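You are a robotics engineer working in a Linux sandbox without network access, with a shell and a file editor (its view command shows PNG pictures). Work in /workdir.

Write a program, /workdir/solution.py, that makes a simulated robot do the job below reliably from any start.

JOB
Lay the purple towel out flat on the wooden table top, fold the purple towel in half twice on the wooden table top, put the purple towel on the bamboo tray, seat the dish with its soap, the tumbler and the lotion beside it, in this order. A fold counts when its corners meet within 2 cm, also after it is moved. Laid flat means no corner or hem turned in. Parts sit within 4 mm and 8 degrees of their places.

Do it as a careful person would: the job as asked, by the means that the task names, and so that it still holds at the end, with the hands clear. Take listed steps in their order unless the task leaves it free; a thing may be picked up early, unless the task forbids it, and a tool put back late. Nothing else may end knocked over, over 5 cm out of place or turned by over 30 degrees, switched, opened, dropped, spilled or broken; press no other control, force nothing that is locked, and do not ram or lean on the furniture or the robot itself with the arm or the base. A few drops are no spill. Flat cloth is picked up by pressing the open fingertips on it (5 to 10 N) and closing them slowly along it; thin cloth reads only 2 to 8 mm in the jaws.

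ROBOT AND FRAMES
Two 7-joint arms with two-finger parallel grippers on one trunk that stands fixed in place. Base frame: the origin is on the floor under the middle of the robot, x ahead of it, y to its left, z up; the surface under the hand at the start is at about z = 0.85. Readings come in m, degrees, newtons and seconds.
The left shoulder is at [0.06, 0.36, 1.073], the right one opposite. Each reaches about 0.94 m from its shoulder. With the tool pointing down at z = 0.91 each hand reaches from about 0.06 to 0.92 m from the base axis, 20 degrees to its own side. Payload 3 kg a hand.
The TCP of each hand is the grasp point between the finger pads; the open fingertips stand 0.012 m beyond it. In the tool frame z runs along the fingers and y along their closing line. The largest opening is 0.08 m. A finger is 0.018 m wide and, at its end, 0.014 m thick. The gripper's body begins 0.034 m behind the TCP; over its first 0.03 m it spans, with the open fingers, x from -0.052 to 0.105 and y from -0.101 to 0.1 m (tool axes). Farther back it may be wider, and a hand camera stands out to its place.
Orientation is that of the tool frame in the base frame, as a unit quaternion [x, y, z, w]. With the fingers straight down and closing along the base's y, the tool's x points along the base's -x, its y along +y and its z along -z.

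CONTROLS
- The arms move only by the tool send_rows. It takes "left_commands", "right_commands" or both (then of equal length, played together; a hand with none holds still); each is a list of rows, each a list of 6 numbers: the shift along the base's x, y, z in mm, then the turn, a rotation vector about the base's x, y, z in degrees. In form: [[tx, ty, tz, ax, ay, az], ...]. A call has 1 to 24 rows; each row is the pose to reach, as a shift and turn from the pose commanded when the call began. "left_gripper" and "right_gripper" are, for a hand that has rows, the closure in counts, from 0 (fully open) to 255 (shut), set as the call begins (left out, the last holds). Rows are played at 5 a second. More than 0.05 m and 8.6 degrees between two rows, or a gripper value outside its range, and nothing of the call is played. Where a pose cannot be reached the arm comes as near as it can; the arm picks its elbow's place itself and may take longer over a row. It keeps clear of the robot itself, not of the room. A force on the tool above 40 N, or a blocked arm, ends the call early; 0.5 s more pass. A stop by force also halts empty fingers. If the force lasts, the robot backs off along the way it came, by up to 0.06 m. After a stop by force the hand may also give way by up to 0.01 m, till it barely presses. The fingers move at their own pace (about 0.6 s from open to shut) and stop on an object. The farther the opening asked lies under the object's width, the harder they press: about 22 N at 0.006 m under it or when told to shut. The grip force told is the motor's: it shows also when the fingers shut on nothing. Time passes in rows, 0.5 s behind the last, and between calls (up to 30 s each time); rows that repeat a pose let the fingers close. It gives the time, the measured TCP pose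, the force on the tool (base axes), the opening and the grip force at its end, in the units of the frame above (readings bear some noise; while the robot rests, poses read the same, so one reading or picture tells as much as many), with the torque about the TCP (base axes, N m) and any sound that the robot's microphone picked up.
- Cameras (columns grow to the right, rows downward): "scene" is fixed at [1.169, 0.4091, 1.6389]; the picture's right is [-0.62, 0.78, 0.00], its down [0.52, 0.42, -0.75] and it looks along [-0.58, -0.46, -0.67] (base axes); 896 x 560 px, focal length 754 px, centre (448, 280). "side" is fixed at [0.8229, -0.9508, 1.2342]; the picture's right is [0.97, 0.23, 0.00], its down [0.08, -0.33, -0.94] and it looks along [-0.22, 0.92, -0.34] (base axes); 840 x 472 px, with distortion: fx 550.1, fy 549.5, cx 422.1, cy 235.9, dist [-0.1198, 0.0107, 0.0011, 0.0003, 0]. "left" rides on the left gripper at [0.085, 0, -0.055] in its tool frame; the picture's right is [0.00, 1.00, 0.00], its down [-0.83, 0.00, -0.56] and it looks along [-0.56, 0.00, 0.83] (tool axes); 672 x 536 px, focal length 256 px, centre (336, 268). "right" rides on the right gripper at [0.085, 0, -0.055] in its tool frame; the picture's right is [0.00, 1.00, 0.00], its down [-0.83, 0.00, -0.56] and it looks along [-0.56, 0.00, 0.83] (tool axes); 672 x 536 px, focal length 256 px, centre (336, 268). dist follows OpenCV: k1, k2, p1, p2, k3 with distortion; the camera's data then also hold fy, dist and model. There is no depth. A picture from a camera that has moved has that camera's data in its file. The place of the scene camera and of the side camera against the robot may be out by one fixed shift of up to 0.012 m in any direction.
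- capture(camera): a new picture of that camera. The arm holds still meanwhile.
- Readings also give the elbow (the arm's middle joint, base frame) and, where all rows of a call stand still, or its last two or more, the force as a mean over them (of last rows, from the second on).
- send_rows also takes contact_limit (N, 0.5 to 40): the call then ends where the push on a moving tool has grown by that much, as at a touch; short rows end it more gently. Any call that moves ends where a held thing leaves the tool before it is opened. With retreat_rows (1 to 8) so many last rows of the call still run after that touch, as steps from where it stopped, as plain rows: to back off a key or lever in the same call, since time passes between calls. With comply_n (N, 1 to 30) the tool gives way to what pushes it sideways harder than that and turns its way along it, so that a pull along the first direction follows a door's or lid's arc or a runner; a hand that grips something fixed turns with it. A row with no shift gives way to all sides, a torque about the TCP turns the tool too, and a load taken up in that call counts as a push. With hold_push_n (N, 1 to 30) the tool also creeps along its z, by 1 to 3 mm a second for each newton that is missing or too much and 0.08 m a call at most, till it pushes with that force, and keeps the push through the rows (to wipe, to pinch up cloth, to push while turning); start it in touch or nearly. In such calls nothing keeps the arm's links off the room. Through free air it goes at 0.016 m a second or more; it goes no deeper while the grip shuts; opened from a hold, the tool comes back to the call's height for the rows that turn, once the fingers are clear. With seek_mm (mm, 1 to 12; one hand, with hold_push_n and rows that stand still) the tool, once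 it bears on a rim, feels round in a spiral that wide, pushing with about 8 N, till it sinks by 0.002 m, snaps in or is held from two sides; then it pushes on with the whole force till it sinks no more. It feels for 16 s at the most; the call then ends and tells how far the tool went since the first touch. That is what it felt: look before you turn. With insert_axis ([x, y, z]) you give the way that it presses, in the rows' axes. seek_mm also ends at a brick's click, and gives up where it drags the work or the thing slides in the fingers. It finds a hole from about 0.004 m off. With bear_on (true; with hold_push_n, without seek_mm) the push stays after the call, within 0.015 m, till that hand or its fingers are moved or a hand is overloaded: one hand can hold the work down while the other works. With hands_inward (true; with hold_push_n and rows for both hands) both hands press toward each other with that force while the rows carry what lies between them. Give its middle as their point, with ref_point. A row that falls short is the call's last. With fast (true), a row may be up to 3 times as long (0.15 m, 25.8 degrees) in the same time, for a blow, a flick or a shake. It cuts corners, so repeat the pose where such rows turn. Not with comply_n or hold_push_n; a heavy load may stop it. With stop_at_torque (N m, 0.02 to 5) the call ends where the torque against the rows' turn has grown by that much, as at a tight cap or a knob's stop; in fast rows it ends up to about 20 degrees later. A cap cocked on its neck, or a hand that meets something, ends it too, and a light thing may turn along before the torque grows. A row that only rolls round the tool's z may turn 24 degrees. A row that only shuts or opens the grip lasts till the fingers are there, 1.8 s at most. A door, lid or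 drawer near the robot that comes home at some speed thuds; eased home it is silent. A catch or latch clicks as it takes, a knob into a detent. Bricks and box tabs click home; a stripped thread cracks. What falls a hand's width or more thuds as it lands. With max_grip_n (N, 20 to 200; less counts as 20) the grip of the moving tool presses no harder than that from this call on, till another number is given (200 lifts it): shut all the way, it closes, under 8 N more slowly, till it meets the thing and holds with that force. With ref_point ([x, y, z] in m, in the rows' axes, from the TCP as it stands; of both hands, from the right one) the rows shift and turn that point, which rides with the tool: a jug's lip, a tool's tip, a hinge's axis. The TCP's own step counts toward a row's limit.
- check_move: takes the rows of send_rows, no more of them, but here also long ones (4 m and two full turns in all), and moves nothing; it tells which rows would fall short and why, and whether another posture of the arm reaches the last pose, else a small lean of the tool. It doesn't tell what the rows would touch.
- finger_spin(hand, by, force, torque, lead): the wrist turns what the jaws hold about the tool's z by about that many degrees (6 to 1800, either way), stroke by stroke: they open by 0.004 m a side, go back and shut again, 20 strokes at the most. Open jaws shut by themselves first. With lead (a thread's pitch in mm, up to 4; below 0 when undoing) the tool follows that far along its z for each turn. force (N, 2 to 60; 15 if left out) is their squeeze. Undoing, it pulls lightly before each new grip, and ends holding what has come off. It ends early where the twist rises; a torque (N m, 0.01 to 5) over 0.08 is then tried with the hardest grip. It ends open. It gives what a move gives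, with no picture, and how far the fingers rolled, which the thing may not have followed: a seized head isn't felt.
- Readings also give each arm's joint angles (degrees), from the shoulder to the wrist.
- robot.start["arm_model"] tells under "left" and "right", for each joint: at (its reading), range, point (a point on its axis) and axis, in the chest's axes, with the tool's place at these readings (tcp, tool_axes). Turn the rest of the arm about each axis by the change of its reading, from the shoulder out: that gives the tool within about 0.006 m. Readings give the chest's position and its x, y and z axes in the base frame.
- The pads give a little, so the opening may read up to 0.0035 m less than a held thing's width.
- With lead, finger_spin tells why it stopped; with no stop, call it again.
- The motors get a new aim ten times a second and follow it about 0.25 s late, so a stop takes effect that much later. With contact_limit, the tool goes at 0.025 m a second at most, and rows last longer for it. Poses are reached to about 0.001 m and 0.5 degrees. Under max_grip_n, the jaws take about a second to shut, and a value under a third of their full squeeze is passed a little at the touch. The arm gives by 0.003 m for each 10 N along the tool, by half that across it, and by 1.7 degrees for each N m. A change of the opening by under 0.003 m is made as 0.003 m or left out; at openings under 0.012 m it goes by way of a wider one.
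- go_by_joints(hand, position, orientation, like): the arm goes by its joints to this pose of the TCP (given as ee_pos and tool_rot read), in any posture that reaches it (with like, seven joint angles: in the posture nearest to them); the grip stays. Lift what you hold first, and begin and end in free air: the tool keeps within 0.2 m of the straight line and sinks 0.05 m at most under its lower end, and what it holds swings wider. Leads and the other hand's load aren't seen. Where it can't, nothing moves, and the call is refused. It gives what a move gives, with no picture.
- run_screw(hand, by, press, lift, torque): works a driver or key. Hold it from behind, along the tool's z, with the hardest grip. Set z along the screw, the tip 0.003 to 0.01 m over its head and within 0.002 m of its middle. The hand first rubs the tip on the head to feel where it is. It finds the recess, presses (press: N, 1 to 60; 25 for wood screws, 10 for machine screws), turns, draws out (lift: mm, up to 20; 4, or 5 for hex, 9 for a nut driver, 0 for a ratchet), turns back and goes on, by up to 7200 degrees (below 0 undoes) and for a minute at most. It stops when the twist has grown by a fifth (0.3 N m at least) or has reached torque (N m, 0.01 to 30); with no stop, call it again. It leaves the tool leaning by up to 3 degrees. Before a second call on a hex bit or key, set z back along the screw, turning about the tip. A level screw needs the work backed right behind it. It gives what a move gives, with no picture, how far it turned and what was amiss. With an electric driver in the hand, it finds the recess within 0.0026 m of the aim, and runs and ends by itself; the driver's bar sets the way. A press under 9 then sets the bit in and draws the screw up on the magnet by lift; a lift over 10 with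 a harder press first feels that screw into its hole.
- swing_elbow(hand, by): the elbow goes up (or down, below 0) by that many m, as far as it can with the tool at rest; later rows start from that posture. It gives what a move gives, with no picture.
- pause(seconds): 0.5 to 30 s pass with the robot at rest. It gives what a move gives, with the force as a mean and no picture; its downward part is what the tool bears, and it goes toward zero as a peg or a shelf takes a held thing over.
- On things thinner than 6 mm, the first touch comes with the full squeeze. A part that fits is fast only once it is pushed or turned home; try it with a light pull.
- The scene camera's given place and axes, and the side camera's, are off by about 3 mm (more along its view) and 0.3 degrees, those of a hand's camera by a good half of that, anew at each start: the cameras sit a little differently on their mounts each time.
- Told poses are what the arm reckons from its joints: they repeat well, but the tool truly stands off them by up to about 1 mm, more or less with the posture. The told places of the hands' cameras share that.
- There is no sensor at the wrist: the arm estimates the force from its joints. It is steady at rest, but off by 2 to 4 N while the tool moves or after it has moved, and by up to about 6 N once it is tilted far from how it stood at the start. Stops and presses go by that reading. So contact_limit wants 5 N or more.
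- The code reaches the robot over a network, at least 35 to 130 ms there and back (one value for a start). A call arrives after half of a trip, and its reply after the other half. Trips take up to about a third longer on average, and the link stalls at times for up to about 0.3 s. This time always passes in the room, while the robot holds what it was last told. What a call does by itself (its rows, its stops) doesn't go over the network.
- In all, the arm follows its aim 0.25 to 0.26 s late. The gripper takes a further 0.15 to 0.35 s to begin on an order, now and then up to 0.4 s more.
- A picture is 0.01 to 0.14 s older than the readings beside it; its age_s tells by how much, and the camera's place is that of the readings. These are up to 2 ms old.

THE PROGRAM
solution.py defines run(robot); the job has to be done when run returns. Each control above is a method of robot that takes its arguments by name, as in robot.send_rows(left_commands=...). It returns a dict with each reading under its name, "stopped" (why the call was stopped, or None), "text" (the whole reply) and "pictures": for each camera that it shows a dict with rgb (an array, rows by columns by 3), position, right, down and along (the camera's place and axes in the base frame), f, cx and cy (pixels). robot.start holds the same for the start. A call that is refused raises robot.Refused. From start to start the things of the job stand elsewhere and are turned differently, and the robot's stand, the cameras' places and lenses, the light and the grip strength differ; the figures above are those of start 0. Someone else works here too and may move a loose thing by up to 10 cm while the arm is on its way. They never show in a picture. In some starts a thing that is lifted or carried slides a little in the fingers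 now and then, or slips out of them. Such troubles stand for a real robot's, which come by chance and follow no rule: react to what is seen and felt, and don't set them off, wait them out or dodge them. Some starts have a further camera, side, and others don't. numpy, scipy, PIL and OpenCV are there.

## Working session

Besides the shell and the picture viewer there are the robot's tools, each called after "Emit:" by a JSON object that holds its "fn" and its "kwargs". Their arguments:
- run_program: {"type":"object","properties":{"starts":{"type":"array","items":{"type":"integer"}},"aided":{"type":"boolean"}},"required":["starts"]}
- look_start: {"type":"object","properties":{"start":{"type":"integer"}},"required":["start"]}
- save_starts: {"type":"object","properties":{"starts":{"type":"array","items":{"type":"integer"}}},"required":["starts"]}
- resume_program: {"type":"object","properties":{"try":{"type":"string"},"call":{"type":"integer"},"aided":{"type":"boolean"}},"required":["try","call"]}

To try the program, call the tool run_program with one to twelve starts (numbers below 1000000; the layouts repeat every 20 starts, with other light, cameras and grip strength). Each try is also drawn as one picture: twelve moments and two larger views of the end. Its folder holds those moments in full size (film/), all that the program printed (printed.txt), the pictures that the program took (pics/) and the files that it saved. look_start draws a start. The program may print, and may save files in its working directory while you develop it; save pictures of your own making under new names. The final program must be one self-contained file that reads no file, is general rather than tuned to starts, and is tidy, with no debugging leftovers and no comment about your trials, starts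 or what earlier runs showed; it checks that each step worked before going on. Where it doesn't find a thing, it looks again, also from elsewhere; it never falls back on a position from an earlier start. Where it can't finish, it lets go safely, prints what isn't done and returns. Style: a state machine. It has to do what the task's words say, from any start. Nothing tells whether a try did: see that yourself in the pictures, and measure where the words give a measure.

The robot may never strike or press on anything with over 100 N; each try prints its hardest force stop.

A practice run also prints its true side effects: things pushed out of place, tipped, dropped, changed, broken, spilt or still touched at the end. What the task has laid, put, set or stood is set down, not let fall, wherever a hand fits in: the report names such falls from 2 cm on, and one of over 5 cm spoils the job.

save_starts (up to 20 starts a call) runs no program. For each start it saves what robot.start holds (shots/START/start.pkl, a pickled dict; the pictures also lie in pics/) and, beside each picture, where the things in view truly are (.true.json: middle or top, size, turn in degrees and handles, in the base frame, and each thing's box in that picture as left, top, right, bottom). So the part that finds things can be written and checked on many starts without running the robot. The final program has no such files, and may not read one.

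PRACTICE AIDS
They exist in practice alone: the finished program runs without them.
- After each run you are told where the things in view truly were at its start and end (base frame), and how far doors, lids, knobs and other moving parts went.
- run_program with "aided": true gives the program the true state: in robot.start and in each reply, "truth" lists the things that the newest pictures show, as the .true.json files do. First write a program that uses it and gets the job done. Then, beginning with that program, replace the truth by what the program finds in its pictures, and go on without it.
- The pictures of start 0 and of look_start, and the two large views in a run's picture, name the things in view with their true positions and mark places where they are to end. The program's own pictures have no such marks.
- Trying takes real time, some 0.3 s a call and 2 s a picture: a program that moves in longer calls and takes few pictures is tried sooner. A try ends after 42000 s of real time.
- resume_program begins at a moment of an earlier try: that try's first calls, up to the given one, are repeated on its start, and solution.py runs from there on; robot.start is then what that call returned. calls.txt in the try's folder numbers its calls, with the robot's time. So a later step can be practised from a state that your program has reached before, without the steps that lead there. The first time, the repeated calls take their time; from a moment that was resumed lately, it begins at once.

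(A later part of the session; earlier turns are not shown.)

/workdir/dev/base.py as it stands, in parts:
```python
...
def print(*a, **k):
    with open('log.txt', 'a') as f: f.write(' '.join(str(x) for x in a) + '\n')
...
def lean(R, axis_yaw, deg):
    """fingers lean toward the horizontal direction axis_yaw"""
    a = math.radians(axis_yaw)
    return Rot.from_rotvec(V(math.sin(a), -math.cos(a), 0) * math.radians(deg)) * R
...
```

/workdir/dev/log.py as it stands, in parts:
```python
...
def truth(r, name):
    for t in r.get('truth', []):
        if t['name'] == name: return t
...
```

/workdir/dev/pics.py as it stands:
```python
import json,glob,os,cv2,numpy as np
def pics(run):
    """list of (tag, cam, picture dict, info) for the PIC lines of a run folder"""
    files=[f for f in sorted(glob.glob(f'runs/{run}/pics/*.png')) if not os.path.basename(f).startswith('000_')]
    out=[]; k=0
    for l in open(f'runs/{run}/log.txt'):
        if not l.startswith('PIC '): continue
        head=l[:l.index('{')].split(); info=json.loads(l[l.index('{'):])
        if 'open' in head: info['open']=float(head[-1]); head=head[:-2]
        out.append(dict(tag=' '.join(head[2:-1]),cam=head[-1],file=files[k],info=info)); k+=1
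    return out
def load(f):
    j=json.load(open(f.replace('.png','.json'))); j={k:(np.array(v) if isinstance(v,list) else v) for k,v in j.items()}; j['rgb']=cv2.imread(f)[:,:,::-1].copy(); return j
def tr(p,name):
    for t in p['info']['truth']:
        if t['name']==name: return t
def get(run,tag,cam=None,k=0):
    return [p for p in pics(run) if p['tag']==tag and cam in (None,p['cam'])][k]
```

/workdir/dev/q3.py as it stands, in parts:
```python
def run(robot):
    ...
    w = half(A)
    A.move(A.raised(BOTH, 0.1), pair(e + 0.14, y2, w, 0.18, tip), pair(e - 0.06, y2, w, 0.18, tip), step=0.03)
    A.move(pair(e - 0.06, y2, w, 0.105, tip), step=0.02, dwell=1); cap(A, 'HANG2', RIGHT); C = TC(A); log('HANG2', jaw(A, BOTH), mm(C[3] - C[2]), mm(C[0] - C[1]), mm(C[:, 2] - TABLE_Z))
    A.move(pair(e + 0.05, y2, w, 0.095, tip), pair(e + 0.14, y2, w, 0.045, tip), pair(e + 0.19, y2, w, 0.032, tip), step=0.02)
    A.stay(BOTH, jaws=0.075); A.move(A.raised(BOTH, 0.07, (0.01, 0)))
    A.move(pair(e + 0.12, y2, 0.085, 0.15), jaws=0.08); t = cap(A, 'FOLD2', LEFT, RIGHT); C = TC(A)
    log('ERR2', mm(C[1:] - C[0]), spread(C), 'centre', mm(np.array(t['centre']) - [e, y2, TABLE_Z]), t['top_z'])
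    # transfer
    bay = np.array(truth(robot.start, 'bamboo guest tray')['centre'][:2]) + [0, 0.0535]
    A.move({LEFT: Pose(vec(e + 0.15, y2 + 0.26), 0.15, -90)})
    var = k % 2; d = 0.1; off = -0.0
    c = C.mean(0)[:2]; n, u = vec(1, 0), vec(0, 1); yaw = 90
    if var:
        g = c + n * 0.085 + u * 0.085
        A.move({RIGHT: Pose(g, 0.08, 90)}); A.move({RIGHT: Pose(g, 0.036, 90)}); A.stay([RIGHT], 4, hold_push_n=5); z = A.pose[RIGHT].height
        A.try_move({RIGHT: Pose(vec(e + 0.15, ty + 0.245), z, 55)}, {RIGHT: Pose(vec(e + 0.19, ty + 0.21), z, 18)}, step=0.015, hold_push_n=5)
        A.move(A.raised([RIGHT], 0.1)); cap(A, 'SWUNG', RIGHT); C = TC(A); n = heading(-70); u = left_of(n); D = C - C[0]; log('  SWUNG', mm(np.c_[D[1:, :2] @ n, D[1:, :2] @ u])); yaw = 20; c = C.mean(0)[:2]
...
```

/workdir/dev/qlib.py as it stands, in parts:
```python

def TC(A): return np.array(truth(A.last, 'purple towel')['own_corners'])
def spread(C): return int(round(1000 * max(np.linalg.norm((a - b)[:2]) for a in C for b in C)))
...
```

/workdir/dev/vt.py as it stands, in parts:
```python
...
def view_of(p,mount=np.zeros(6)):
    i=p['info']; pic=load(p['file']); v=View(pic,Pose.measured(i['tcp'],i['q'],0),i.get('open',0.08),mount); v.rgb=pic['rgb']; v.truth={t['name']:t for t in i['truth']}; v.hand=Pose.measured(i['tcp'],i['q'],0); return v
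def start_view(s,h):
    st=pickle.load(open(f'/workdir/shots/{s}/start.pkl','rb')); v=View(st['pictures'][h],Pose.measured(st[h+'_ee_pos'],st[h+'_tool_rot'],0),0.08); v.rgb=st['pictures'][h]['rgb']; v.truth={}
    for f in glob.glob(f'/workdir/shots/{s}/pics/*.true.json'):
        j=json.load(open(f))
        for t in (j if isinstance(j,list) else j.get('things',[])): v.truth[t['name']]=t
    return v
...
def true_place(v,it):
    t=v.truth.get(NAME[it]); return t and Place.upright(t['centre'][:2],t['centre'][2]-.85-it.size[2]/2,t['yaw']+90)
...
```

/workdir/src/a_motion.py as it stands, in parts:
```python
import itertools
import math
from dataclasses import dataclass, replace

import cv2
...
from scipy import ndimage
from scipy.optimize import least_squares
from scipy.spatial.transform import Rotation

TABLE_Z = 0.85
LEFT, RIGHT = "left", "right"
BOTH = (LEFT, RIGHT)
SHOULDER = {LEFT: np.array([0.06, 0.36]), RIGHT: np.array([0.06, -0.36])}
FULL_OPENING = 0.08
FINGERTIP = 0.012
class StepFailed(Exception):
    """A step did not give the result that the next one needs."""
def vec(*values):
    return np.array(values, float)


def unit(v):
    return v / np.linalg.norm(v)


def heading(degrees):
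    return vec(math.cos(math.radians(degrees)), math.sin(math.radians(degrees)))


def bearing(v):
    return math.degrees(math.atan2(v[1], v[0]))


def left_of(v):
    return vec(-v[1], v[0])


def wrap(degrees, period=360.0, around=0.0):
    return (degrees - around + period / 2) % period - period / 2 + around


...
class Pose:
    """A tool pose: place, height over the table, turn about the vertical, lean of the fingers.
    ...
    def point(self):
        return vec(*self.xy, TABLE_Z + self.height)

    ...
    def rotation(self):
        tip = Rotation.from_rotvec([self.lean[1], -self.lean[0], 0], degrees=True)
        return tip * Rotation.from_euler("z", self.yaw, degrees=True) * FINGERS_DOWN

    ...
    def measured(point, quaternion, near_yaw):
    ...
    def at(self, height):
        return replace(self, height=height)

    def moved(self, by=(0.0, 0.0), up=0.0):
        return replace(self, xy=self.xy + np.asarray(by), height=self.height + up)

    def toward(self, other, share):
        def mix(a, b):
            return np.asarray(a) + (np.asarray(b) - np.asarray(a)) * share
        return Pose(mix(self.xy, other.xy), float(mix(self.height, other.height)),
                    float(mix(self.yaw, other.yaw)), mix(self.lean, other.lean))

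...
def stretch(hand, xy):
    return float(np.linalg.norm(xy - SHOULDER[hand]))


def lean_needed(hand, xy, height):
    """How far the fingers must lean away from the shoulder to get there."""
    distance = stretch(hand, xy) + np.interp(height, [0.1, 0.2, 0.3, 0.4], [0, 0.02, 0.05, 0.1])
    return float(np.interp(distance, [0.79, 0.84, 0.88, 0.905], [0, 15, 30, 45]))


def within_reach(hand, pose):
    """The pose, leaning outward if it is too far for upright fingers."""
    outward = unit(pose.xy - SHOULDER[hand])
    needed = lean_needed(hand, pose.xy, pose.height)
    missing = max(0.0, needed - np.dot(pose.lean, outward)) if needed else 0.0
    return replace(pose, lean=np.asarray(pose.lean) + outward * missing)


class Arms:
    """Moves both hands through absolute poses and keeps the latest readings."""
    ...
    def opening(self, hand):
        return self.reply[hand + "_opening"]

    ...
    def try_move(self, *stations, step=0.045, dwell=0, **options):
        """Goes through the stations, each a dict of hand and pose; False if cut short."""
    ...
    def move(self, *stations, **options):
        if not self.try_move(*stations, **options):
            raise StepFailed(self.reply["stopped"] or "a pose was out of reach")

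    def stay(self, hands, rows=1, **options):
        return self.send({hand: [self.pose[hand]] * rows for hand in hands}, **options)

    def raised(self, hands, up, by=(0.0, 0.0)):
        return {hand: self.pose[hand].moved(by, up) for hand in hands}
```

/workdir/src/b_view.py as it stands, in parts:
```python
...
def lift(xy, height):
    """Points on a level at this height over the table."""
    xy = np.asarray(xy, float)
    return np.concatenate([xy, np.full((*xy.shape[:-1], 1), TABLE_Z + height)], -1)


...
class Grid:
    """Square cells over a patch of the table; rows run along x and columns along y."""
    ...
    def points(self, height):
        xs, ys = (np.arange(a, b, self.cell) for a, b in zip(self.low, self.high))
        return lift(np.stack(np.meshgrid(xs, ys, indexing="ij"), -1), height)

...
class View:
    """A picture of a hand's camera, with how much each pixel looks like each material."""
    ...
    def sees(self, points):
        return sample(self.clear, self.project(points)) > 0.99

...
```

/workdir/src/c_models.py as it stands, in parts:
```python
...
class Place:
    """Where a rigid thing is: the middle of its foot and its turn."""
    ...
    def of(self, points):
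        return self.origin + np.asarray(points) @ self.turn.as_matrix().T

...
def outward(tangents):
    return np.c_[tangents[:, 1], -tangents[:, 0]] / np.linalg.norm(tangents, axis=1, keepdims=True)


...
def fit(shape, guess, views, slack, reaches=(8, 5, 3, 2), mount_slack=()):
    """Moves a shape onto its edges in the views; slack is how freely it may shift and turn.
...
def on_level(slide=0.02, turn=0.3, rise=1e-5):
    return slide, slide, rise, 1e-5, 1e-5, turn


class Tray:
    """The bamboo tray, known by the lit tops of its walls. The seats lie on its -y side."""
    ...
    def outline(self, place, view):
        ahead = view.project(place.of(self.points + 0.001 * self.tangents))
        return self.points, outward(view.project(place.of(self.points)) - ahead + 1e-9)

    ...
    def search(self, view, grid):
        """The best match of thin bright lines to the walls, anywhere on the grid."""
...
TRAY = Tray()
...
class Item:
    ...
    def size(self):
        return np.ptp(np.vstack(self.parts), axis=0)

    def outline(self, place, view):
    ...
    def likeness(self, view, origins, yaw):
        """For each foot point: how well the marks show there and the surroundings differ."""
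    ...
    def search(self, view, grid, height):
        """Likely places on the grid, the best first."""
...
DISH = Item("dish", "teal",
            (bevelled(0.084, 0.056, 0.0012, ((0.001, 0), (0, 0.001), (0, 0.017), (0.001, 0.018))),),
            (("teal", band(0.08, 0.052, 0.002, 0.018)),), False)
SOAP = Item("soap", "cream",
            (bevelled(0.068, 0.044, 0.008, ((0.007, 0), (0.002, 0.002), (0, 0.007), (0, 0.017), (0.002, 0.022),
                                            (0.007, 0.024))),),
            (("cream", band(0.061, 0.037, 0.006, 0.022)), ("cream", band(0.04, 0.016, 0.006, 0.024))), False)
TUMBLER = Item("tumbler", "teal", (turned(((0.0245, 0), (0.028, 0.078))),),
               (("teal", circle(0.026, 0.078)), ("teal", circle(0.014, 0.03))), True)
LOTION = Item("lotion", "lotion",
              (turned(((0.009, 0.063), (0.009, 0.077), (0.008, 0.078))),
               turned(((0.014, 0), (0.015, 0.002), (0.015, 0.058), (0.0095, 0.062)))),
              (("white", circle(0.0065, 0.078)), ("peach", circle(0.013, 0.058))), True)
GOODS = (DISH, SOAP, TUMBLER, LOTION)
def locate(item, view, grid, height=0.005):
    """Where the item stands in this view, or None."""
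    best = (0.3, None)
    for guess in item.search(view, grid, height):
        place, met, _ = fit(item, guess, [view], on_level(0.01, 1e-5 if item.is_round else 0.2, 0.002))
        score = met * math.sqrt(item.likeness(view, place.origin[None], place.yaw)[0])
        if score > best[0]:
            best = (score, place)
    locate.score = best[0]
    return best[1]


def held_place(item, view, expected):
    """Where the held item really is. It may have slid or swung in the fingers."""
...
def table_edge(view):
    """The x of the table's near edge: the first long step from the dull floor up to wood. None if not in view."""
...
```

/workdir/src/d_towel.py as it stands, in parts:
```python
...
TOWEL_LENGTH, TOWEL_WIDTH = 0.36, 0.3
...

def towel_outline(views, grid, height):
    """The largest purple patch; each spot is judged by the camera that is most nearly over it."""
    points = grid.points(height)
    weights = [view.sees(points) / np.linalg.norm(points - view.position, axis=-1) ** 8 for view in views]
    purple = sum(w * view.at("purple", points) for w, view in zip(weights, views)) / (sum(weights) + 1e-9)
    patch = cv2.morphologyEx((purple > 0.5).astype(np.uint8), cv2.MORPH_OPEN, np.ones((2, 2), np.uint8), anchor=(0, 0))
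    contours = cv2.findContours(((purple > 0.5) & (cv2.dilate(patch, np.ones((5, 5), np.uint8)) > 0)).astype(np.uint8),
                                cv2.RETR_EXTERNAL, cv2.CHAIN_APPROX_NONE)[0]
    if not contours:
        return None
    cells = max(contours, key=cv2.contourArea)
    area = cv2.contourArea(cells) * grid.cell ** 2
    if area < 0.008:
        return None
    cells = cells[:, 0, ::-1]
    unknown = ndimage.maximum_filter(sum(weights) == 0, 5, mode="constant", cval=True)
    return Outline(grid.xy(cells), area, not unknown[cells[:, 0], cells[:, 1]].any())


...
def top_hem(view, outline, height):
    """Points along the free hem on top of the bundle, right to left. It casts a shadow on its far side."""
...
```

```bash
cd /workdir; cat > src/e_plan.py <<'E'


# ---------------------------------------------------------------- room for the hand

@dataclass(frozen=True)
class Block:
    """An upright box or cylinder that reaches from the table up to its top."""
    place: Place
    size: np.ndarray
    top: float
    is_round: bool = False

    @staticmethod
    def around(item, place):
        return Block(Place.upright(place.xy, 0, place.yaw), item.size[:2], place.height + item.size[2], item.is_round)

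    def distance(self, points):
        local = abs(self.place.turn.inv().apply(points - self.place.origin)[:, :2])
        beside = np.linalg.norm(local, axis=1) - self.size[0] / 2 if self.is_round else (local - self.size / 2).max(axis=1)
        return np.maximum(beside, points[:, 2] - TABLE_Z - self.top).min()


def tray_blocks(tray):
    """The walls, the divider and the folded towel."""
    x, y = (Tray.SIZE - Tray.WALL) / 2
    across, along = vec(Tray.SIZE[0], Tray.WALL), vec(Tray.WALL, Tray.SIZE[1])
    parts = [((0, y), across, Tray.HEIGHT), ((0, -y), across, Tray.HEIGHT), ((0, Tray.DIVIDER_Y), across, Tray.HEIGHT),
             ((x, 0), along, Tray.HEIGHT), ((-x, 0), along, Tray.HEIGHT), (Tray.BAY, Tray.BAY_SIZE - 0.03, 0.045)]
    return [Block(Place.upright(tray.of([*centre, 0])[:2], 0, tray.yaw), size, top) for centre, size, top in parts]


def hand_points(opening):
    """Points on the underside of the hand, in the tool's axes."""
    body = [box((-0.028, 0, 0.028), np.linspace(-0.102, 0.102, 21), (-0.034, -0.06)),
            box((-0.052, -0.04), (-0.018, 0, 0.018), (-0.038, -0.06)),
            box(np.linspace(0.04, 0.106, 7), (-0.016, 0, 0.016), (-0.037,))]
    fingers = [box((-0.009, 0, 0.009), side * (opening / 2 + thick * vec(0, 0.5, 1)), (z,)) for side in (-1, 1)
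               for thick, z in ((0.014, FINGERTIP), (0.014, -0.005), (0.021, -0.012), (0.027, -0.018))]
    return np.vstack(body + fingers)


def room(points, blocks):
    return min(block.distance(points) for block in blocks)


def in_hand(pose, points):
    return pose.point + pose.rotation.apply(points)


@dataclass(frozen=True)
class Grasp:
    """How the right hand takes an item and how it is turned at the seat."""
    item: Item
    above_foot: float
    crosswise: bool
    pick_yaw: float
    seat_yaw: float
    pitch: float

    @property
    def width(self):
        return self.item.size[0 if self.crosswise else 1]

    def pose(self, place, near_yaw):
        yaw = near_yaw if self.item.is_round else wrap(place.yaw + 90 * self.crosswise, 180, near_yaw)
        return Pose(place.xy, place.height + self.above_foot, yaw, self.pitch * heading(yaw))


GRIP_HEIGHTS = {DISH: (0.02,), SOAP: (0.025,), TUMBLER: (0.064,), LOTION: (0.054, 0.059)}
APPROACH_GAP, RELEASE_GAP = 0.012, 0.008


def plan_grasp(item, place, seat, blocks, avoid):
    """The grasp that leaves most room at both ends with little turning and leaning."""
    def yaws(at, crosswise):
        if item.is_round:
            return range(-90, 211, 30)
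        first = wrap(at.yaw + 90 * crosswise, 180, -15)
        return [yaw for yaw in (first, first + 180) if yaw < 215]

    def merit(grasp, at, yaw, gap):
        pose = grasp.pose(at, yaw)
        clear = room(in_hand(pose, hand_points(grasp.width + gap)), blocks)
        needed = lean_needed(RIGHT, pose.xy, pose.height + 0.05)
        short = max(0.0, needed - pose.lean @ unit(pose.xy - SHOULDER[RIGHT])) if needed else 0.0
        camera = at.xy - 0.055 * heading(yaw)
        hidden = room(lift([camera], 0.065), blocks) < 0.008
        return 1000 * min(clear, 0.005) + 100 * min(clear, 0.02) - short - 2 * hidden

    best = (-np.inf, None)
    for above_foot, crosswise, pitch in itertools.product(
            GRIP_HEIGHTS[item], (False, True) if item is SOAP else (False,), (0, -10, 10, -20, 20, -30, 30)):
        grasp = Grasp(item, above_foot, crosswise, 0, 0, pitch)
        picks = {yaw: merit(grasp, place, yaw, APPROACH_GAP) for yaw in yaws(place, crosswise)}
        puts = {yaw: merit(grasp, seat, yaw, RELEASE_GAP) for yaw in yaws(seat, crosswise)}
        for (pick_yaw, pick), (seat_yaw, put) in itertools.product(picks.items(), puts.items()):
            effort = abs(pitch) / 15 + abs(pick_yaw - seat_yaw) / 90 + abs(seat_yaw - 60) / 200 + 2 * crosswise
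            tried = any(abs(other.pick_yaw - pick_yaw) < 15 and other.pitch == pitch for other in avoid)
            score = pick + put - effort - 20 * tried - 30 * above_foot
            if score > best[0]:
                best = (score, replace(grasp, pick_yaw=pick_yaw, seat_yaw=seat_yaw, pitch=pitch))
    return best[1]


def passing_height(start, end, points, blocks):
    """The lowest height at which these points of the tool pass over everything on the way."""
    height = max(start.height, end.height)
    way = [start.toward(end, share) for share in np.linspace(0, 1, 25)]
    while min(room(in_hand(pose.at(height), points), blocks) for pose in way) < 0.015 and height < 0.25:
        height += 0.01
    return height
E
cat > src/f_job.py <<'E'


# ---------------------------------------------------------------- the job

SIDE = {LEFT: 1, RIGHT: -1}
ONE_LAYER = (0.002, 0.0065)


def facing(y, x, half_gap, height, tip=0.0):
    """Both hands side by side, cameras outward, jaws closing along x; tip leans them toward each other."""
    return reachable({hand: Pose(vec(x, y + side * half_gap), height, -90 * side, vec(0, -side * tip))
                      for hand, side in SIDE.items()})


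def across(left_xy, right_xy, ahead, height, tip=0.0):
    """Both hands side by side on the cloth, jaws closing along the given direction."""
    places = {LEFT: left_xy, RIGHT: right_xy}
    return reachable({hand: Pose(places[hand], height, bearing(ahead) - 90 * side, -side * tip * left_of(ahead))
                      for hand, side in SIDE.items()})


def reachable(poses):
    return {hand: within_reach(hand, pose) for hand, pose in poses.items()}


def at_height(poses, height):
    return reachable({hand: pose.at(height) for hand, pose in poses.items()})


class Job:
    """Each state is a method that checks its own result and returns the next state."""
    TRIES = 4

    def __init__(self, robot):
        self.robot = robot
        self.arms = Arms(robot)
        self.mount = {hand: np.zeros(6) for hand in BOTH}
        self.edge = self.tray = self.towel = None
        self.places = {}
        self.failed_grasps = []
        self.todo = ["lay the towel flat", "fold it once", "fold it twice", "put it on the tray",
                     *("seat the " + item.name for item in GOODS)]

    def run(self):
        state, visits = self.survey, Counter()
        while state:
            visits[state.__name__] += 1
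            if visits[state.__name__] > self.TRIES:
                break
            try:
                state = state()
            except (StepFailed, self.robot.Refused) as trouble:
                print(f"{state.__name__}: {trouble}")
                self.let_go()
        self.let_go()
        print("Not done: " + ", ".join(self.todo) if self.todo else "Done.")

    def done(self, step):
        if step in self.todo:
            self.todo.remove(step)

    def let_go(self):
        """Sets down whatever is held, opens the jaws and lifts both hands clear."""
        arms = self.arms
        try:
            holding = [hand for hand in BOTH if arms.reply[hand + "_grasp_force"] > 5 and arms.opening(hand) > 0.0015]
            if holding:
                lower = {hand: replace(arms.pose[hand], xy=np.maximum(arms.pose[hand].xy, [self.edge + 0.1, -1]))
                         for hand in holding}
                arms.try_move(lower)
                arms.try_move(at_height(lower, 0.025), contact_limit=6)
                arms.stay(holding, 2, jaws=max(arms.opening(hand) for hand in holding) + 0.012)
            arms.try_move(reachable({hand: pose.at(max(pose.height, 0.17)) for hand, pose in arms.pose.items()}))
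            arms.stay(BOTH, jaws=FULL_OPENING)
        except self.robot.Refused as trouble:
            print(f"could not clear the hands: {trouble}")

    def look(self, hand):
        picture = self.robot.capture(camera=hand)["pictures"][hand]
        return View(picture, self.arms.pose[hand], self.arms.opening(hand), self.mount[hand])

    # ------------------------------------------------------------ finding the way about

    def survey(self):
        """Finds the tray and the table's edge, and with them how the right camera sits on its hand."""
        for x, y in ((0.5, -0.27), (0.6, -0.2), (0.44, -0.4)):
            self.arms.move({RIGHT: Pose(vec(x, y), 0.32), LEFT: Pose(vec(x, y + 0.58), 0.32)}, jaws=FULL_OPENING)
            views = [self.look(RIGHT)]
            self.edge = table_edge(views[0])
            if self.find_tray(views[0]) and self.edge:
                break
        else:
            raise StepFailed("the tray or the table's edge is not in view")
        self.towel = towel_outline([self.look(LEFT)], self.table_grid(0.003), 0.015)
        for pose in (Pose(vec(self.edge + 0.1, self.tray.xy[1]), 0.22), Pose(self.tray.xy - [0.06, 0.03], 0.17, 90)):
            self.arms.move(reachable({RIGHT: pose}))
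            views.append(self.look(RIGHT))
        self.tray, met, mount = fit(TRAY, self.tray, views, on_level(), (6, 4, 3, 2), [0.002] * 3 + [0.003] * 3)
        if met < 0.6:
            raise StepFailed("the views of the tray disagree")
        self.mount[RIGHT] = mount
        self.edge = table_edge(views[1]) or self.edge
        return self.bring_towel

    def table_grid(self, cell):
        return Grid(vec(self.edge - 0.06, -0.6), vec(self.edge + 0.5, 0.8), cell)

    def find_tray(self, view):
        """Follows the tray from where it was, or searches for it; True if it was seen."""
        def guesses():
            if self.tray:
                yield self.tray
            yield TRAY.search(view, Grid(vec(0.3, -0.75), vec(1.1, 0.25), 0.002))

        for guess in guesses():
            place, met, _ = fit(TRAY, guess, [view], on_level(), (5, 3, 2))
            if met > 0.45:
                self.tray = place
                return True
        return False

    @property
    def lane(self):
        """The y along which the towel is spread: beside the tray and within reach of both hands."""
        return float(np.clip(0.0, self.tray.xy[1] + 0.35, self.tray.xy[1] + 0.38))

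    def see_towel(self, poses, height):
        """The towel's outline from these poses; from higher up if it isn't wholly in view."""
        for up in (0.0, 0.08, 0.16):
            self.arms.move(reachable({hand: pose.moved(up=up) for hand, pose in poses.items()}), jaws=FULL_OPENING)
            views = [self.look(hand) for hand in poses]
            rough = towel_outline(views, self.table_grid(0.003), height)
            if rough:
                self.towel = towel_outline(views, Grid(rough.centre - 0.28, rough.centre + 0.28, 0.001), height) or rough
                if self.towel.whole:
                    return views
        raise StepFailed("the towel is not wholly in view")

    # ------------------------------------------------------------ handling cloth

    def half_gap(self):
        return np.linalg.norm(self.arms.pose[LEFT].xy - self.arms.pose[RIGHT].xy) / 2

    def hover(self, grips, jaws, height):
        """Brings the hands over their grips and makes sure that the towel is still where it was."""
        self.arms.move(at_height(grips, grips[next(iter(grips))].height + 0.075), jaws=jaws)
        views = [self.look(hand) for hand in grips]
        if not self.towel.still_there(views, height):
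            raise StepFailed("the towel has been moved")

    def pinch(self, grips, jaws, force):
        """Presses the open fingertips on the cloth and shuts them along it. Grips give the cloth's top."""
        arms = self.arms
        arms.move({hand: pose.moved(up=FINGERTIP + 0.02) for hand, pose in grips.items()},
                  {hand: pose.moved(up=FINGERTIP) for hand, pose in grips.items()}, jaws=jaws)
        arms.stay(grips, 4, hold_push_n=force)
        arms.stay(grips, 3, hold_push_n=force, jaws=0)
        arms.try_move(arms.raised(grips, 0.004), jaws=0)

    def unpinch(self, hands, jaws):
        self.arms.stay(hands, 3, hold_push_n=4, jaws=jaws)
        self.arms.move(self.arms.raised(hands, 0.04))

    def release(self, hands, jaws, away):
        self.arms.stay(hands, jaws=jaws)
        self.arms.move(reachable(self.arms.raised(hands, 0.06, away)))

    def press_and_slide(self, hand, start, way, jaws=FULL_OPENING):
        """Moves folded cloth over the table under the fingertips. Start gives the cloth's top."""
        arms = self.arms
        arms.move({hand: start.moved(up=0.05)}, {hand: start.moved(up=FINGERTIP + 0.003)}, jaws=jaws)
        arms.stay([hand], 4, hold_push_n=5)
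        arms.try_move(*(reachable({hand: pose.at(arms.pose[hand].height)}) for pose in way), step=0.016, hold_push_n=5)
        arms.move(reachable(arms.raised([hand], 0.06)))

    # ------------------------------------------------------------ the towel

    def see_bundle(self):
        """The free hem on top of the bundle, from its right corner to its left."""
        middle = self.towel.centre if self.towel else vec(self.edge + 0.15, self.lane + 0.2)
        self.arms.move({RIGHT: Pose(vec(self.edge + 0.11, min(self.lane, middle[1]) - 0.22), 0.18, 90)})
        for _ in range(2):
            view, = self.see_towel({LEFT: Pose(middle + [0.04, 0], 0.17)}, 0.02)
            if np.linalg.norm(self.towel.centre - middle) < 0.04:
                break
            middle = self.towel.centre
        return top_hem(view, self.towel, 0.024)

    def bring_towel(self):
        """Slides the bundle within reach of both hands."""
        hem = self.see_bundle()
        if hem is not None and (stretch(RIGHT, hem[0]) > 0.77 or stretch(LEFT, hem[-1]) > 0.77):
            ahead = -left_of(unit(hem[-1] - hem[0]))
            start = Pose((hem[0] + hem[-1]) / 2 - 0.025 * ahead, 0.022, bearing(ahead))
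            self.press_and_slide(LEFT, start, [Pose(vec(self.edge + 0.12, self.lane + 0.05), 0)], 0.04)
            self.towel = replace(self.towel, border=self.towel.border - start.xy + self.arms.pose[LEFT].xy)
            hem = self.see_bundle()
        self.hem = hem
        return self.spread_towel

    def spread_towel(self):
        """Takes the far hem by its corners, lets the towel hang and draws it over the table's edge."""
        arms, edge, y = self.arms, self.edge, self.lane
        hem, self.hem = self.hem, None
        if hem is None:
            self.see_flat()
            right, left = self.towel.corners[1:3]
            top, jaws, inset = 0.005, 0.04, vec(0.028, 0.028)
        else:
            right, left = hem[0], hem[-1]
            top, jaws, inset = 0.016, 0.03, vec(0.023, 0.029)
        along = unit(left - right)
        ahead = -left_of(along)
        grips = across(left - 0.024 * along - inset[1] * ahead, right + 0.022 * along - inset[0] * ahead, ahead, top)
        self.hover(grips, jaws, top)
        for _ in range(3):
            self.pinch(grips, jaws, 5 if hem is not None else 8)
            thickness = [arms.opening(hand) for hand in BOTH]
            if ONE_LAYER[0] < min(thickness) and max(thickness) < ONE_LAYER[1]:
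                break
            self.unpinch(BOTH, jaws)
            jaws += -0.003 if max(thickness) > ONE_LAYER[1] else 0.004
        else:
            raise StepFailed("the hem's corners could not be pinched alone")
        gap = self.half_gap()
        arms.move(reachable(arms.raised(BOTH, 0.14)), facing(y, edge + 0.06, gap, 0.37), facing(y, edge - 0.04, gap, 0.37), step=0.035)
        arms.move(facing(y, edge - 0.04, gap, 0.31), step=0.03, dwell=1)
        end = facing(y, edge + 0.35, gap, 0.022)
        roll = math.radians(max(abs(pose.lean[0]) for pose in end.values()))
        low = max(0.022, 0.016 + 0.102 * math.sin(roll) - 0.034 * math.cos(roll))
        arms.try_move(facing(y, edge + 0.06, gap, 0.28), at_height(end, low), step=0.03)
        self.release(BOTH, 0.035, (-0.02, 0))
        if not self.see_flat():
            raise StepFailed("the towel does not lie flat")
        self.done("lay the towel flat")
        return self.fold_once

    def see_flat(self):
        """True if the towel shows its full size, and the same corners from both sides."""
        views = self.see_towel(facing(self.lane, self.edge + 0.18, 0.1, 0.19), 0.005)
        corners = self.towel.corners
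        sides = np.linalg.norm(corners - np.roll(corners, -1, 0), axis=1)
        full = self.towel.area > 0.91 * TOWEL_LENGTH * TOWEL_WIDTH and np.all(
            sides > vec(TOWEL_LENGTH, TOWEL_WIDTH, TOWEL_LENGTH, TOWEL_WIDTH) - 0.025)
        return full and corners[:, 0].min() > self.edge and not self.towel.stands_up(views, 0.005)

    def fold_once(self):
        """Pinches the middle line, lets both halves hang and draws them over the table's edge."""
        arms, edge, y = self.arms, self.edge, self.lane
        corners = self.towel.corners
        right, left = corners[:2].mean(axis=0), corners[2:].mean(axis=0)
        along = unit(left - right)
        grips = across(left - 0.023 * along, right + 0.023 * along, -left_of(along), 0.004)
        self.hover(grips, 0.045, 0.005)
        self.pinch(grips, 0.045, 8)
        if min(arms.opening(hand) for hand in BOTH) < ONE_LAYER[0]:
            self.unpinch(BOTH, 0.045)
            self.see_flat()
            raise StepFailed("the middle line was not caught")
        gap, hang = self.half_gap(), 0.16
        arms.move(reachable(arms.raised(BOTH, 0.12)), facing(y, edge + 0.13, gap, 0.21), facing(y, edge - 0.04, gap, 0.21), step=0.035)
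        arms.move(facing(y, edge - 0.04, gap, hang), step=0.025, dwell=1)
        arms.move(facing(y, edge + 0.065, gap, hang - 0.005), facing(y, edge + 0.065 + hang, gap, 0.022), step=0.02)
        self.release(BOTH, 0.06, (0.01, 0))
        self.see_towel(facing(y, edge + 0.135, 0.1, 0.16), 0.01)
        if np.any(abs(self.towel.size - [TOWEL_LENGTH / 2, TOWEL_WIDTH]) > 0.025):
            print("the first fold is not even")
        self.done("fold it once")
        return self.turn_strip

    @property
    def near_lane(self):
        return self.tray.xy[1] + 0.305

    def turn_strip(self):
        """Turns the strip so that its ends point ahead and its open side faces the tray."""
        edge, y = self.edge, self.near_lane
        towel = self.towel
        start = Pose(towel.centre, 0.009, bearing(towel.ahead) - 180)
        self.arms.move({LEFT: start.at(0.08), RIGHT: Pose(vec(edge + 0.11, self.lane - 0.33), 0.18, 90)})
        pivot = vec(edge + 0.195, y + 0.07)
        self.press_and_slide(LEFT, start, [Pose(pivot, 0, -155), Pose(pivot, 0, -115), Pose(vec(edge + 0.175, y), 0, -88)])
        self.see_towel(facing(y, edge + 0.175, 0.085, 0.15), 0.01)
        if np.any(abs(self.towel.size - [TOWEL_WIDTH, TOWEL_LENGTH / 2]) > 0.035):
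            raise StepFailed("the strip did not turn")
        return self.fold_twice

    def fold_twice(self):
        arms, edge, y = self.arms, self.edge, self.near_lane
        tip, jaws = 8, 0.06
        for _ in range(3):
            corners = self.towel.corners
            ahead = unit(corners[1] + corners[2] - corners[0] - corners[3])
            middle = corners[:2].mean(axis=0) + 0.002 * ahead
            grips = across(middle + 0.146 * left_of(ahead), middle + 0.022 * left_of(ahead), ahead, 0.009, tip)
            self.hover(grips, jaws, 0.01)
            self.pinch(grips, jaws, 9)
            if min(arms.opening(hand) for hand in BOTH) > ONE_LAYER[1]:
                break
            self.unpinch(BOTH, jaws)
            self.see_towel(facing(y, edge + 0.175, 0.085, 0.15), 0.01)
            jaws += 0.005
        else:
            raise StepFailed("both layers could not be pinched")
        gap = self.half_gap()
        arms.move(reachable(arms.raised(BOTH, 0.1)), facing(y, edge + 0.15, gap, 0.18, tip), facing(y, edge - 0.05, gap, 0.18, tip), step=0.03)
        arms.move(facing(y, edge - 0.05, gap, 0.105, tip), step=0.02, dwell=1)
        arms.move(facing(y, edge + 0.06, gap, 0.095, tip), facing(y, edge + 0.15, gap, 0.045, tip), facing(y, edge + 0.2, gap, 0.032, tip), step=0.02)
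        self.release(BOTH, 0.075, (0.01, 0))
        self.see_towel(facing(y, edge + 0.13, 0.085, 0.15), 0.015)
        self.done("fold it twice")
        return self.swing_packet

    def swing_packet(self):
        """Turns the packet so that its fold points at the tray."""
        edge, y = self.edge, self.near_lane
        towel = self.towel
        start = Pose(towel.centre, 0.021, bearing(towel.ahead) + 90)
        self.arms.move({LEFT: Pose(vec(edge + 0.16, y + 0.28), 0.17, -90), RIGHT: start.at(0.08)})
        self.press_and_slide(RIGHT, start, [Pose(vec(edge + 0.16, y + 0.01), 0, 55), Pose(vec(edge + 0.2, y - 0.025), 0, 18)])
        return self.carry_towel

    def carry_towel(self):
        """Pinches all layers near the fold and draws the packet over the tray's wall."""
        arms = self.arms
        self.see_towel({RIGHT: Pose(vec(self.edge + 0.22, self.near_lane - 0.04), 0.15, 20)}, 0.015)
        towel = self.towel
        onward = -left_of(towel.ahead)
        grip = {RIGHT: Pose(towel.centre + 0.02 * onward, 0.022, bearing(towel.ahead))}
        self.hover(grip, FULL_OPENING, 0.015)
        self.pinch(reachable(grip), FULL_OPENING, 10)
        if arms.opening(RIGHT) < 0.012:
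            self.unpinch([RIGHT], FULL_OPENING)
            raise StepFailed("not all layers were caught")

        def over_bay(x, y, height, yaw):
            return reachable({RIGHT: Pose(self.tray.of([*(Tray.BAY + [x, y]), 0])[:2], height, self.tray.yaw + yaw)})

        arms.move(reachable({RIGHT: grip[RIGHT].moved(0.03 * onward).at(0.065)}), over_bay(-0.035, 0.11, 0.07, 12),
                  over_bay(-0.012, 0.05, 0.065, 4), over_bay(0, -0.02, 0.052, 0), over_bay(0, -0.02, 0.04, 0), step=0.015)
        self.release([RIGHT], FULL_OPENING, (0, 0))
        view, = self.see_towel({RIGHT: over_bay(0, 0, 0.17, 0)[RIGHT]}, 0.02)
        self.find_tray(view)
        inside = abs(self.tray.turn.inv().apply(lift(self.towel.border, 0) - self.tray.origin)[:, :2] - Tray.BAY)
        if np.any(inside > Tray.BAY_SIZE / 2 + 0.01):
            print("the towel is not wholly in the bay")
        self.done("put it on the tray")
        return self.seat_dish

    # ------------------------------------------------------------ the goods

    def seat_dish(self):
        self.seat(DISH)
        return self.seat_soap

    def seat_soap(self):
        self.seat(SOAP)
        return self.seat_tumbler

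    def seat_tumbler(self):
        self.seat(TUMBLER)
        return self.seat_lotion

    def seat_lotion(self):
        self.seat(LOTION)
        return None

    def seat_of(self, item):
        if item is SOAP:
            dish = self.places.get(DISH)
            xy = dish.xy if dish and self.is_seated(DISH, dish) else self.seat_of(DISH).xy
            return Place.upright(xy, Tray.FLOOR + 0.009, self.tray.yaw)
        spot = {DISH: Tray.DISH_SEAT, TUMBLER: Tray.TUMBLER_SEAT, LOTION: Tray.LOTION_SEAT}[item]
        return Place.upright(self.tray.of([*spot, 0])[:2], Tray.FLOOR, self.tray.yaw)

    def is_seated(self, item, place):
        seat = self.seat_of(item)
        square = item.is_round or abs(wrap(place.yaw - seat.yaw, 180)) < 6
        return np.linalg.norm(place.xy - seat.xy) < 0.004 and abs(place.height - seat.height) < 0.004 and square

    def blocks(self, but=()):
        return tray_blocks(self.tray) + [Block.around(item, place) for item, place in self.places.items() if item not in but]

    def go_over(self, pose, height, **options):
        """Takes the right hand there without going below that height."""
        now = self.arms.pose[RIGHT]
        stations = [now.at(height)] * (now.height < height - 0.005) + [pose.at(height)] * (pose.height < height - 0.005) + [pose]
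        self.arms.move(*({RIGHT: station} for station in stations), **options)

    def see_goods(self, wanted):
        """Looks over both trays, from other places too if the wanted item isn't seen."""
        grid = Grid(vec(self.edge, self.tray.xy[1] - 0.35), vec(self.edge + 0.42, self.tray.xy[1] + 0.3), 0.003)
        yaw = 0
        for x, y, height in ((0.13, -0.06, 0.22), (0.09, 0.03, 0.3), (0.22, -0.16, 0.26)):
            pose = within_reach(RIGHT, Pose(vec(self.edge + x, self.tray.xy[1] + y), height, yaw))
            self.go_over(pose, 0.13, jaws=FULL_OPENING)
            view = self.look(RIGHT)
            self.find_tray(view)
            for item in GOODS:
                place = locate(item, view, grid)
                if place:
                    self.places[item] = place
                elif item is wanted:
                    self.places.pop(item, None)
            if wanted in self.places:
                return view
        raise StepFailed(f"the {wanted.name} is not to be seen standing")

    def seat(self, item):
        overview = self.see_goods(item)
        if not self.is_seated(item, self.places[item]):
            under = (item, DISH) if item is SOAP else (item,)
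            grasp = plan_grasp(item, self.places[item], self.seat_of(item), self.blocks(under), self.failed_grasps)
            held = self.take(grasp, overview)
            self.put(grasp, held, under)
            self.check_seat(item)
        self.done("seat the " + item.name)

    def take(self, grasp, overview):
        """Grips the item; gives its place in the tool's axes."""
        arms, item = self.arms, grasp.item
        place = self.places[item]
        pose = grasp.pose(place, grasp.pick_yaw)
        over = max(place.height + item.size[2] + 0.03, pose.height + 0.045)
        self.go_over(pose.at(over), 0.12, jaws=grasp.width + 0.02)
        view = self.look(RIGHT)
        place, met, _ = fit(item, place, [view], on_level(0.005, 1e-5 if item.is_round else 0.1, 0.002), (5, 3, 2))
        if met < 0.5 or item.likeness(view, place.origin[None], place.yaw)[0] < 0.1:
            raise StepFailed(f"the {item.name} is no longer there")
        place = fit(item, place, [view, overview], on_level(0.003, 1e-5 if item.is_round else 0.05, 0.002), (3, 2))[0]
        pose = grasp.pose(place, grasp.pick_yaw)
        arms.move({RIGHT: pose.at(place.height + item.size[2] + 0.02)}, jaws=grasp.width + APPROACH_GAP + 0.003)
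        arms.try_move({RIGHT: pose}, step=0.02, contact_limit=8)
        if arms.pose[RIGHT].height > pose.height + 0.003:
            self.failed_grasps.append(grasp)
            raise StepFailed(f"the hand met something over the {item.name}")
        arms.stay([RIGHT], 2, jaws=0)
        if abs(arms.opening(RIGHT) - grasp.width + 0.001) > 0.004:
            raise StepFailed(f"the jaws did not close on the {item.name}")
        pose = arms.pose[RIGHT]
        turn = Place.upright(place.xy, 0, pose.yaw).turn if item.is_round else place.turn
        foot = pose.rotation.inv().apply(place.origin - pose.point) * [1, 0, 1]
        del self.places[item]
        return Place(foot, pose.rotation.inv() * turn)

    def holding(self, held):
        pose = self.arms.pose[RIGHT]
        return Place(in_hand(pose, held.origin), pose.rotation * held.turn)

    def pose_for(self, held, foot, yaw):
        """The tool's pose that holds the item upright with its foot at this point."""
        upright = Rotation.from_euler("z", yaw, degrees=True) * held.turn.inv()
        return Pose.measured(foot - upright.apply(held.origin), upright.as_quat(), self.arms.pose[RIGHT].yaw)

    def put(self, grasp, held, under):
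        arms, item = self.arms, grasp.item
        rim = {DISH: 0.006, SOAP: 0.009, TUMBLER: 0.008, LOTION: 0.014}[item]
        seat = self.seat_of(item)
        start, end = arms.pose[RIGHT], grasp.pose(seat, grasp.seat_yaw).moved(up=rim + 0.008)
        load = np.vstack([hand_points(grasp.width), held.of(np.vstack(item.parts))])
        self.go_over(end, passing_height(start.moved(up=0.02), end, load, self.blocks()), step=0.03)
        for attempt in range(4):
            if abs(arms.opening(RIGHT) - grasp.width) > 0.006:
                raise StepFailed(f"the {item.name} slipped out")
            view = self.look(RIGHT)
            self.tray = fit(TRAY, self.tray, [view], on_level(0.003, 0.01), (4, 3, 2))[0]
            seat, expected = self.seat_of(item), self.holding(held)
            seen, met = held_place(item, view, expected)
            if met > 0.55 and (np.linalg.norm(seen.origin - expected.origin) > 0.003 or attempt):
                pose = arms.pose[RIGHT]
                held = Place(pose.rotation.inv().apply(seen.origin - pose.point) * [1, 0, 1], pose.rotation.inv() * seen.turn)
            yaw = self.holding(held).yaw if item.is_round else wrap(seat.yaw, 180, self.holding(held).yaw)
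            goal = self.pose_for(held, seat.origin, yaw)
            arms.move({RIGHT: goal.moved(up=rim + 0.003)}, dwell=1)
            arms.try_move({RIGHT: goal.moved(up=-0.004)}, step=0.004, contact_limit=5)
            if arms.pose[RIGHT].height > goal.height + 0.003 and item in (DISH, TUMBLER) and attempt:
                arms.stay([RIGHT], 3, hold_push_n=8, seek_mm=4, insert_axis=[0, 0, -1])
            if arms.pose[RIGHT].height < goal.height + 0.003:
                break
            arms.move({RIGHT: goal.moved(up=rim + 0.008)})
        arms.stay([RIGHT], jaws=grasp.width + RELEASE_GAP)
        arms.move(arms.raised([RIGHT], 0.03), {RIGHT: within_reach(RIGHT, arms.pose[RIGHT].at(0.125))}, step=0.03)

    def check_seat(self, item):
        seat = self.seat_of(item)
        yaw = self.arms.pose[RIGHT].yaw
        self.arms.move(reachable({RIGHT: Pose(seat.xy + 0.04 * heading(yaw), 0.135, yaw)}), jaws=FULL_OPENING)
        view = self.look(RIGHT)
        self.find_tray(view)
        seat = self.seat_of(item)
        place, met, _ = fit(item, seat, [view], on_level(0.004, 1e-5 if item.is_round else 0.1, 0.0005), (4, 3, 2))
        if met < 0.45 or not self.is_seated(item, place):
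            raise StepFailed(f"the {item.name} does not sit in its place")
        self.places[item] = place


def run(robot):
    Job(robot).run()
E
python - <<'E'
s=open('/workdir/src/d_towel.py').read()
s=s.replace('''

def towel_outline(''','''
    def shifted(self, by):
        """The border, moved outward by this much."""
        loop = self.border[::5]
        away = outward(np.roll(loop, -3, 0) - np.roll(loop, 3, 0) + 1e-9)
        return loop + by * away * np.sign(np.sum(away * (loop - self.centre)))

    def still_there(self, views, height):
        """True if these views show cloth just inside the outline."""
        inside = lift(self.shifted(-0.012), height)
        purple = np.concatenate([view.at("purple", inside)[view.sees(inside)] for view in views])
        return len(purple) < 20 or np.mean(purple > 0.5) > 0.85

    def stands_up(self, views, height):
        """True if one of the views shows cloth well outside the outline, as where a corner is raised."""
        outside = lift(self.shifted(0.014), height)
        return any(np.sum(view.sees(outside) & (view.at("purple", outside) > 0.5)) >= 2 for view in views)


def towel_outline(''',1)
open('/workdir/src/d_towel.py','w').write(s)
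s=open('/workdir/src/a_motion.py').read()
s=s.replace("import math\n","import math\nfrom collections import Counter\n").replace("from scipy.optimize import least_squares\n","")
open('/workdir/src/a_motion.py','w').write(s)
s=open('/workdir/src/c_models.py').read()
s=s.replace("    locate.score = best[0]\n","")
open('/workdir/src/c_models.py','w').write(s)
E
sed -i 's/\[a-d\]_/[a-f]_/' dev/vt.py
cat > /tmp/t9.py <<'E'
exec(open('dev/vt.py').read())
import time
out=[]
for r in '011','012','021':
  for s in [0,2,3,5,7,9,12,13,14,16,17,18]:
    P=[p for p in pics(f'{r}_start{s}') if p['tag']=='FLAT' and p['cam'] in BOTH]
    if not P: continue
    vs=[view_of(p) for p in P]; t=vs[0].truth['purple towel']; c=np.array(t['centre'][:2])
    o=towel_outline(vs,Grid(c-.26,c+.26,.001),.005)
    cnt=[[int(np.sum(v.sees(lift(o.shifted(d),.005))&(v.at('purple',lift(o.shifted(d),.005))>.5))) for v in vs] for d in (.01,.014)]
    out.append(f"{r}/{s} {t['top_z']} {cnt} {o.still_there(vs,.005)}".replace(', ',','))
print(' | '.join(out))
for s in range(20):
    v=start_view(s,'right'); tray=Place.upright(v.truth['bamboo guest tray']['centre'][:2],0); J=Job.__new__(Job); J.tray=tray; J.places={it:true_place(v,it) for it in GOODS}; o=[]; t=time.time()
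    for it in GOODS:
        B=J.blocks((it,DISH) if it is SOAP else (it,)); seat=J.seat_of(it); g=plan_grasp(it,J.places[it],seat,B,[])
        r=[room(in_hand(g.pose(a,y),hand_points(g.width+gap)),B)*1000 for a,y,gap in((J.places[it],g.pick_yaw,.015),(seat,g.seat_yaw,.008))]
        o.append('%d>%d p%d %s h%d r%d,%d'%(g.pick_yaw,g.seat_yaw,g.pitch,'X'*g.crosswise,g.above_foot*1000,*r)); J.places[it]=seat
    print(s,' | '.join(o),round(time.time()-t,1))
E
python /tmp/t9.py
```

```text
011/0 0.86 [[0,0],[0,0]] True | 011/2 0.883 [[0,2],[0,0]] True | 011/3 0.86 [[0,0],[0,0]] True | 011/5 0.882 [[0,25],[0,7]] True | 011/7 0.862 [[0,13],[0,0]] True | 011/9 0.86 [[0,0],[0,0]] True | 011/12 0.858 [[8,0],[0,0]] True | 011/13 0.879 [[8,0],[7,0]] True | 011/14 0.883 [[0,14],[0,10]] True | 011/16 0.86 [[0,0],[0,0]] True | 011/17 0.86 [[0,0],[0,0]] True | 011/18 0.883 [[0,15],[0,2]] True | 012/0 0.859 [[0,0],[0,0]] True | 012/2 0.878 [[8,0],[7,0]] True | 012/5 0.861 [[0,0],[0,0]] True | 012/9 0.858 [[0,0],[0,0]] True | 012/12 0.857 [[0,0],[0,0]] True | 012/13 0.862 [[0,0],[0,0]] True | 012/16 0.858 [[0,0],[0,0]] True | 012/17 0.858 [[0,0],[0,0]] True | 021/0 0.858 [[0,0],[0,0]] True | 021/2 0.861 [[0,0],[0,0]] True | 021/3 0.86 [[0,0],[0,0]] True | 021/5 0.861 [[0,0],[0,0]] True | 021/7 0.861 [[0,18],[0,0]] True | 021/9 0.861 [[0,0],[0,0]] True | 021/12 0.858 [[0,0],[0,0]] True | 021/13 0.862 [[0,0],[0,0]] True | 021/14 0.861 [[0,0],[0,0]] True | 021/16 0.861 [[0,0],[0,0]] True | 021/17 0.861 [[0,0],[0,0]] True | 021/18 0.879 [[9,0],[8,0]] True
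0 -89>0 p0  h20 r14,4 | 36>0 p-30  h25 r11,10 | 30>30 p0  h64 r20,22 | 180>180 p-20  h59 r80,-1 0.3
1 88>180 p0  h20 r14,4 | 33>0 p-30  h25 r12,10 | 60>60 p0  h64 r20,18 | 150>150 p0  h59 r52,15 0.3
2 -89>0 p0  h20 r14,4 | 36>0 p0  h25 r9,10 | 60>60 p0  h64 r17,18 | 150>150 p0  h59 r48,15 0.3
3 88>180 p0  h20 r14,4 | 33>0 p-30  h25 r11,10 | 60>60 p0  h64 r20,18 | 150>150 p0  h59 r50,15 0.4
4 87>0 p0  h20 r14,4 | 32>0 p-30  h25 r11,10 | 60>60 p0  h64 r20,18 | 150>150 p-10  h59 r57,9 0.3
5 94>180 p0  h20 r14,4 | 39>0 p-30  h25 r11,10 | 60>60 p0  h64 r20,18 | 150>150 p-10  h59 r46,9 0.3
6 85>0 p0  h20 r12,4 | 30>0 p-30  h25 r12,10 | 60>60 p0  h64 r20,18 | 150>150 p0  h59 r52,15 0.3
7 -87>0 p0  h20 r14,4 | 38>0 p-30  h25 r11,10 | 60>60 p0  h64 r20,18 | 150>150 p0  h59 r50,15 0.3
8 90>180 p0  h20 r14,4 | 35>0 p-30  h25 r9,10 | 90>90 p0  h64 r21,18 | 150>150 p0  h59 r25,15 0.3
9 89>0 p0  h20 r14,4 | 34>0 p-30  h25 r11,10 | 60>60 p0  h64 r20,18 | 150>150 p0  h59 r52,15 0.3
10 87>0 p0  h20 r14,4 | 32>0 p-30  h25 r12,10 | 60>60 p0  h64 r20,18 | 150>150 p0  h59 r52,15 0.3
11 87>0 p0  h20 r14,4 | 32>0 p-30  h25 r11,10 | 60>60 p0  h64 r20,18 | 150>150 p0  h59 r52,15 0.3
12 87>0 p0  h20 r14,4 | 32>0 p-30  h25 r12,10 | 60>60 p0  h64 r20,18 | 180>180 p-20  h59 r74,-1 0.3
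13 -88>0 p0  h20 r15,4 | -82>-90 p0 X h25 r19,2 | 60>60 p0  h64 r21,18 | 150>150 p0  h59 r52,15 0.3
14 -88>0 p0  h20 r14,4 | 37>0 p-30  h25 r11,10 | 60>60 p0  h64 r20,18 | 150>150 p-10  h59 r57,9 0.3
15 89>180 p0  h20 r14,4 | 34>0 p-30  h25 r11,10 | 60>60 p0  h64 r20,18 | 150>150 p0  h59 r49,15 0.3
16 88>0 p0  h20 r14,4 | 33>0 p-30  h25 r13,10 | 60>60 p0  h64 r20,18 | 150>150 p-10  h59 r57,9 0.3
17 88>180 p0  h20 r13,4 | 33>0 p-30  h25 r10,10 | 60>60 p0  h64 r20,18 | 180>180 p-20  h59 r66,-1 0.3
18 86>0 p0  h20 r14,4 | 31>0 p-30  h25 r12,10 | 60>60 p0  h64 r20,18 | 150>150 p0  h59 r52,15 0.3
19 -90>0 p0  h20 r15,4 | 35>0 p-30  h25 r12,10 | 60>60 p0  h64 r20,18 | 150>150 p0  h59 r52,15 0.3
```

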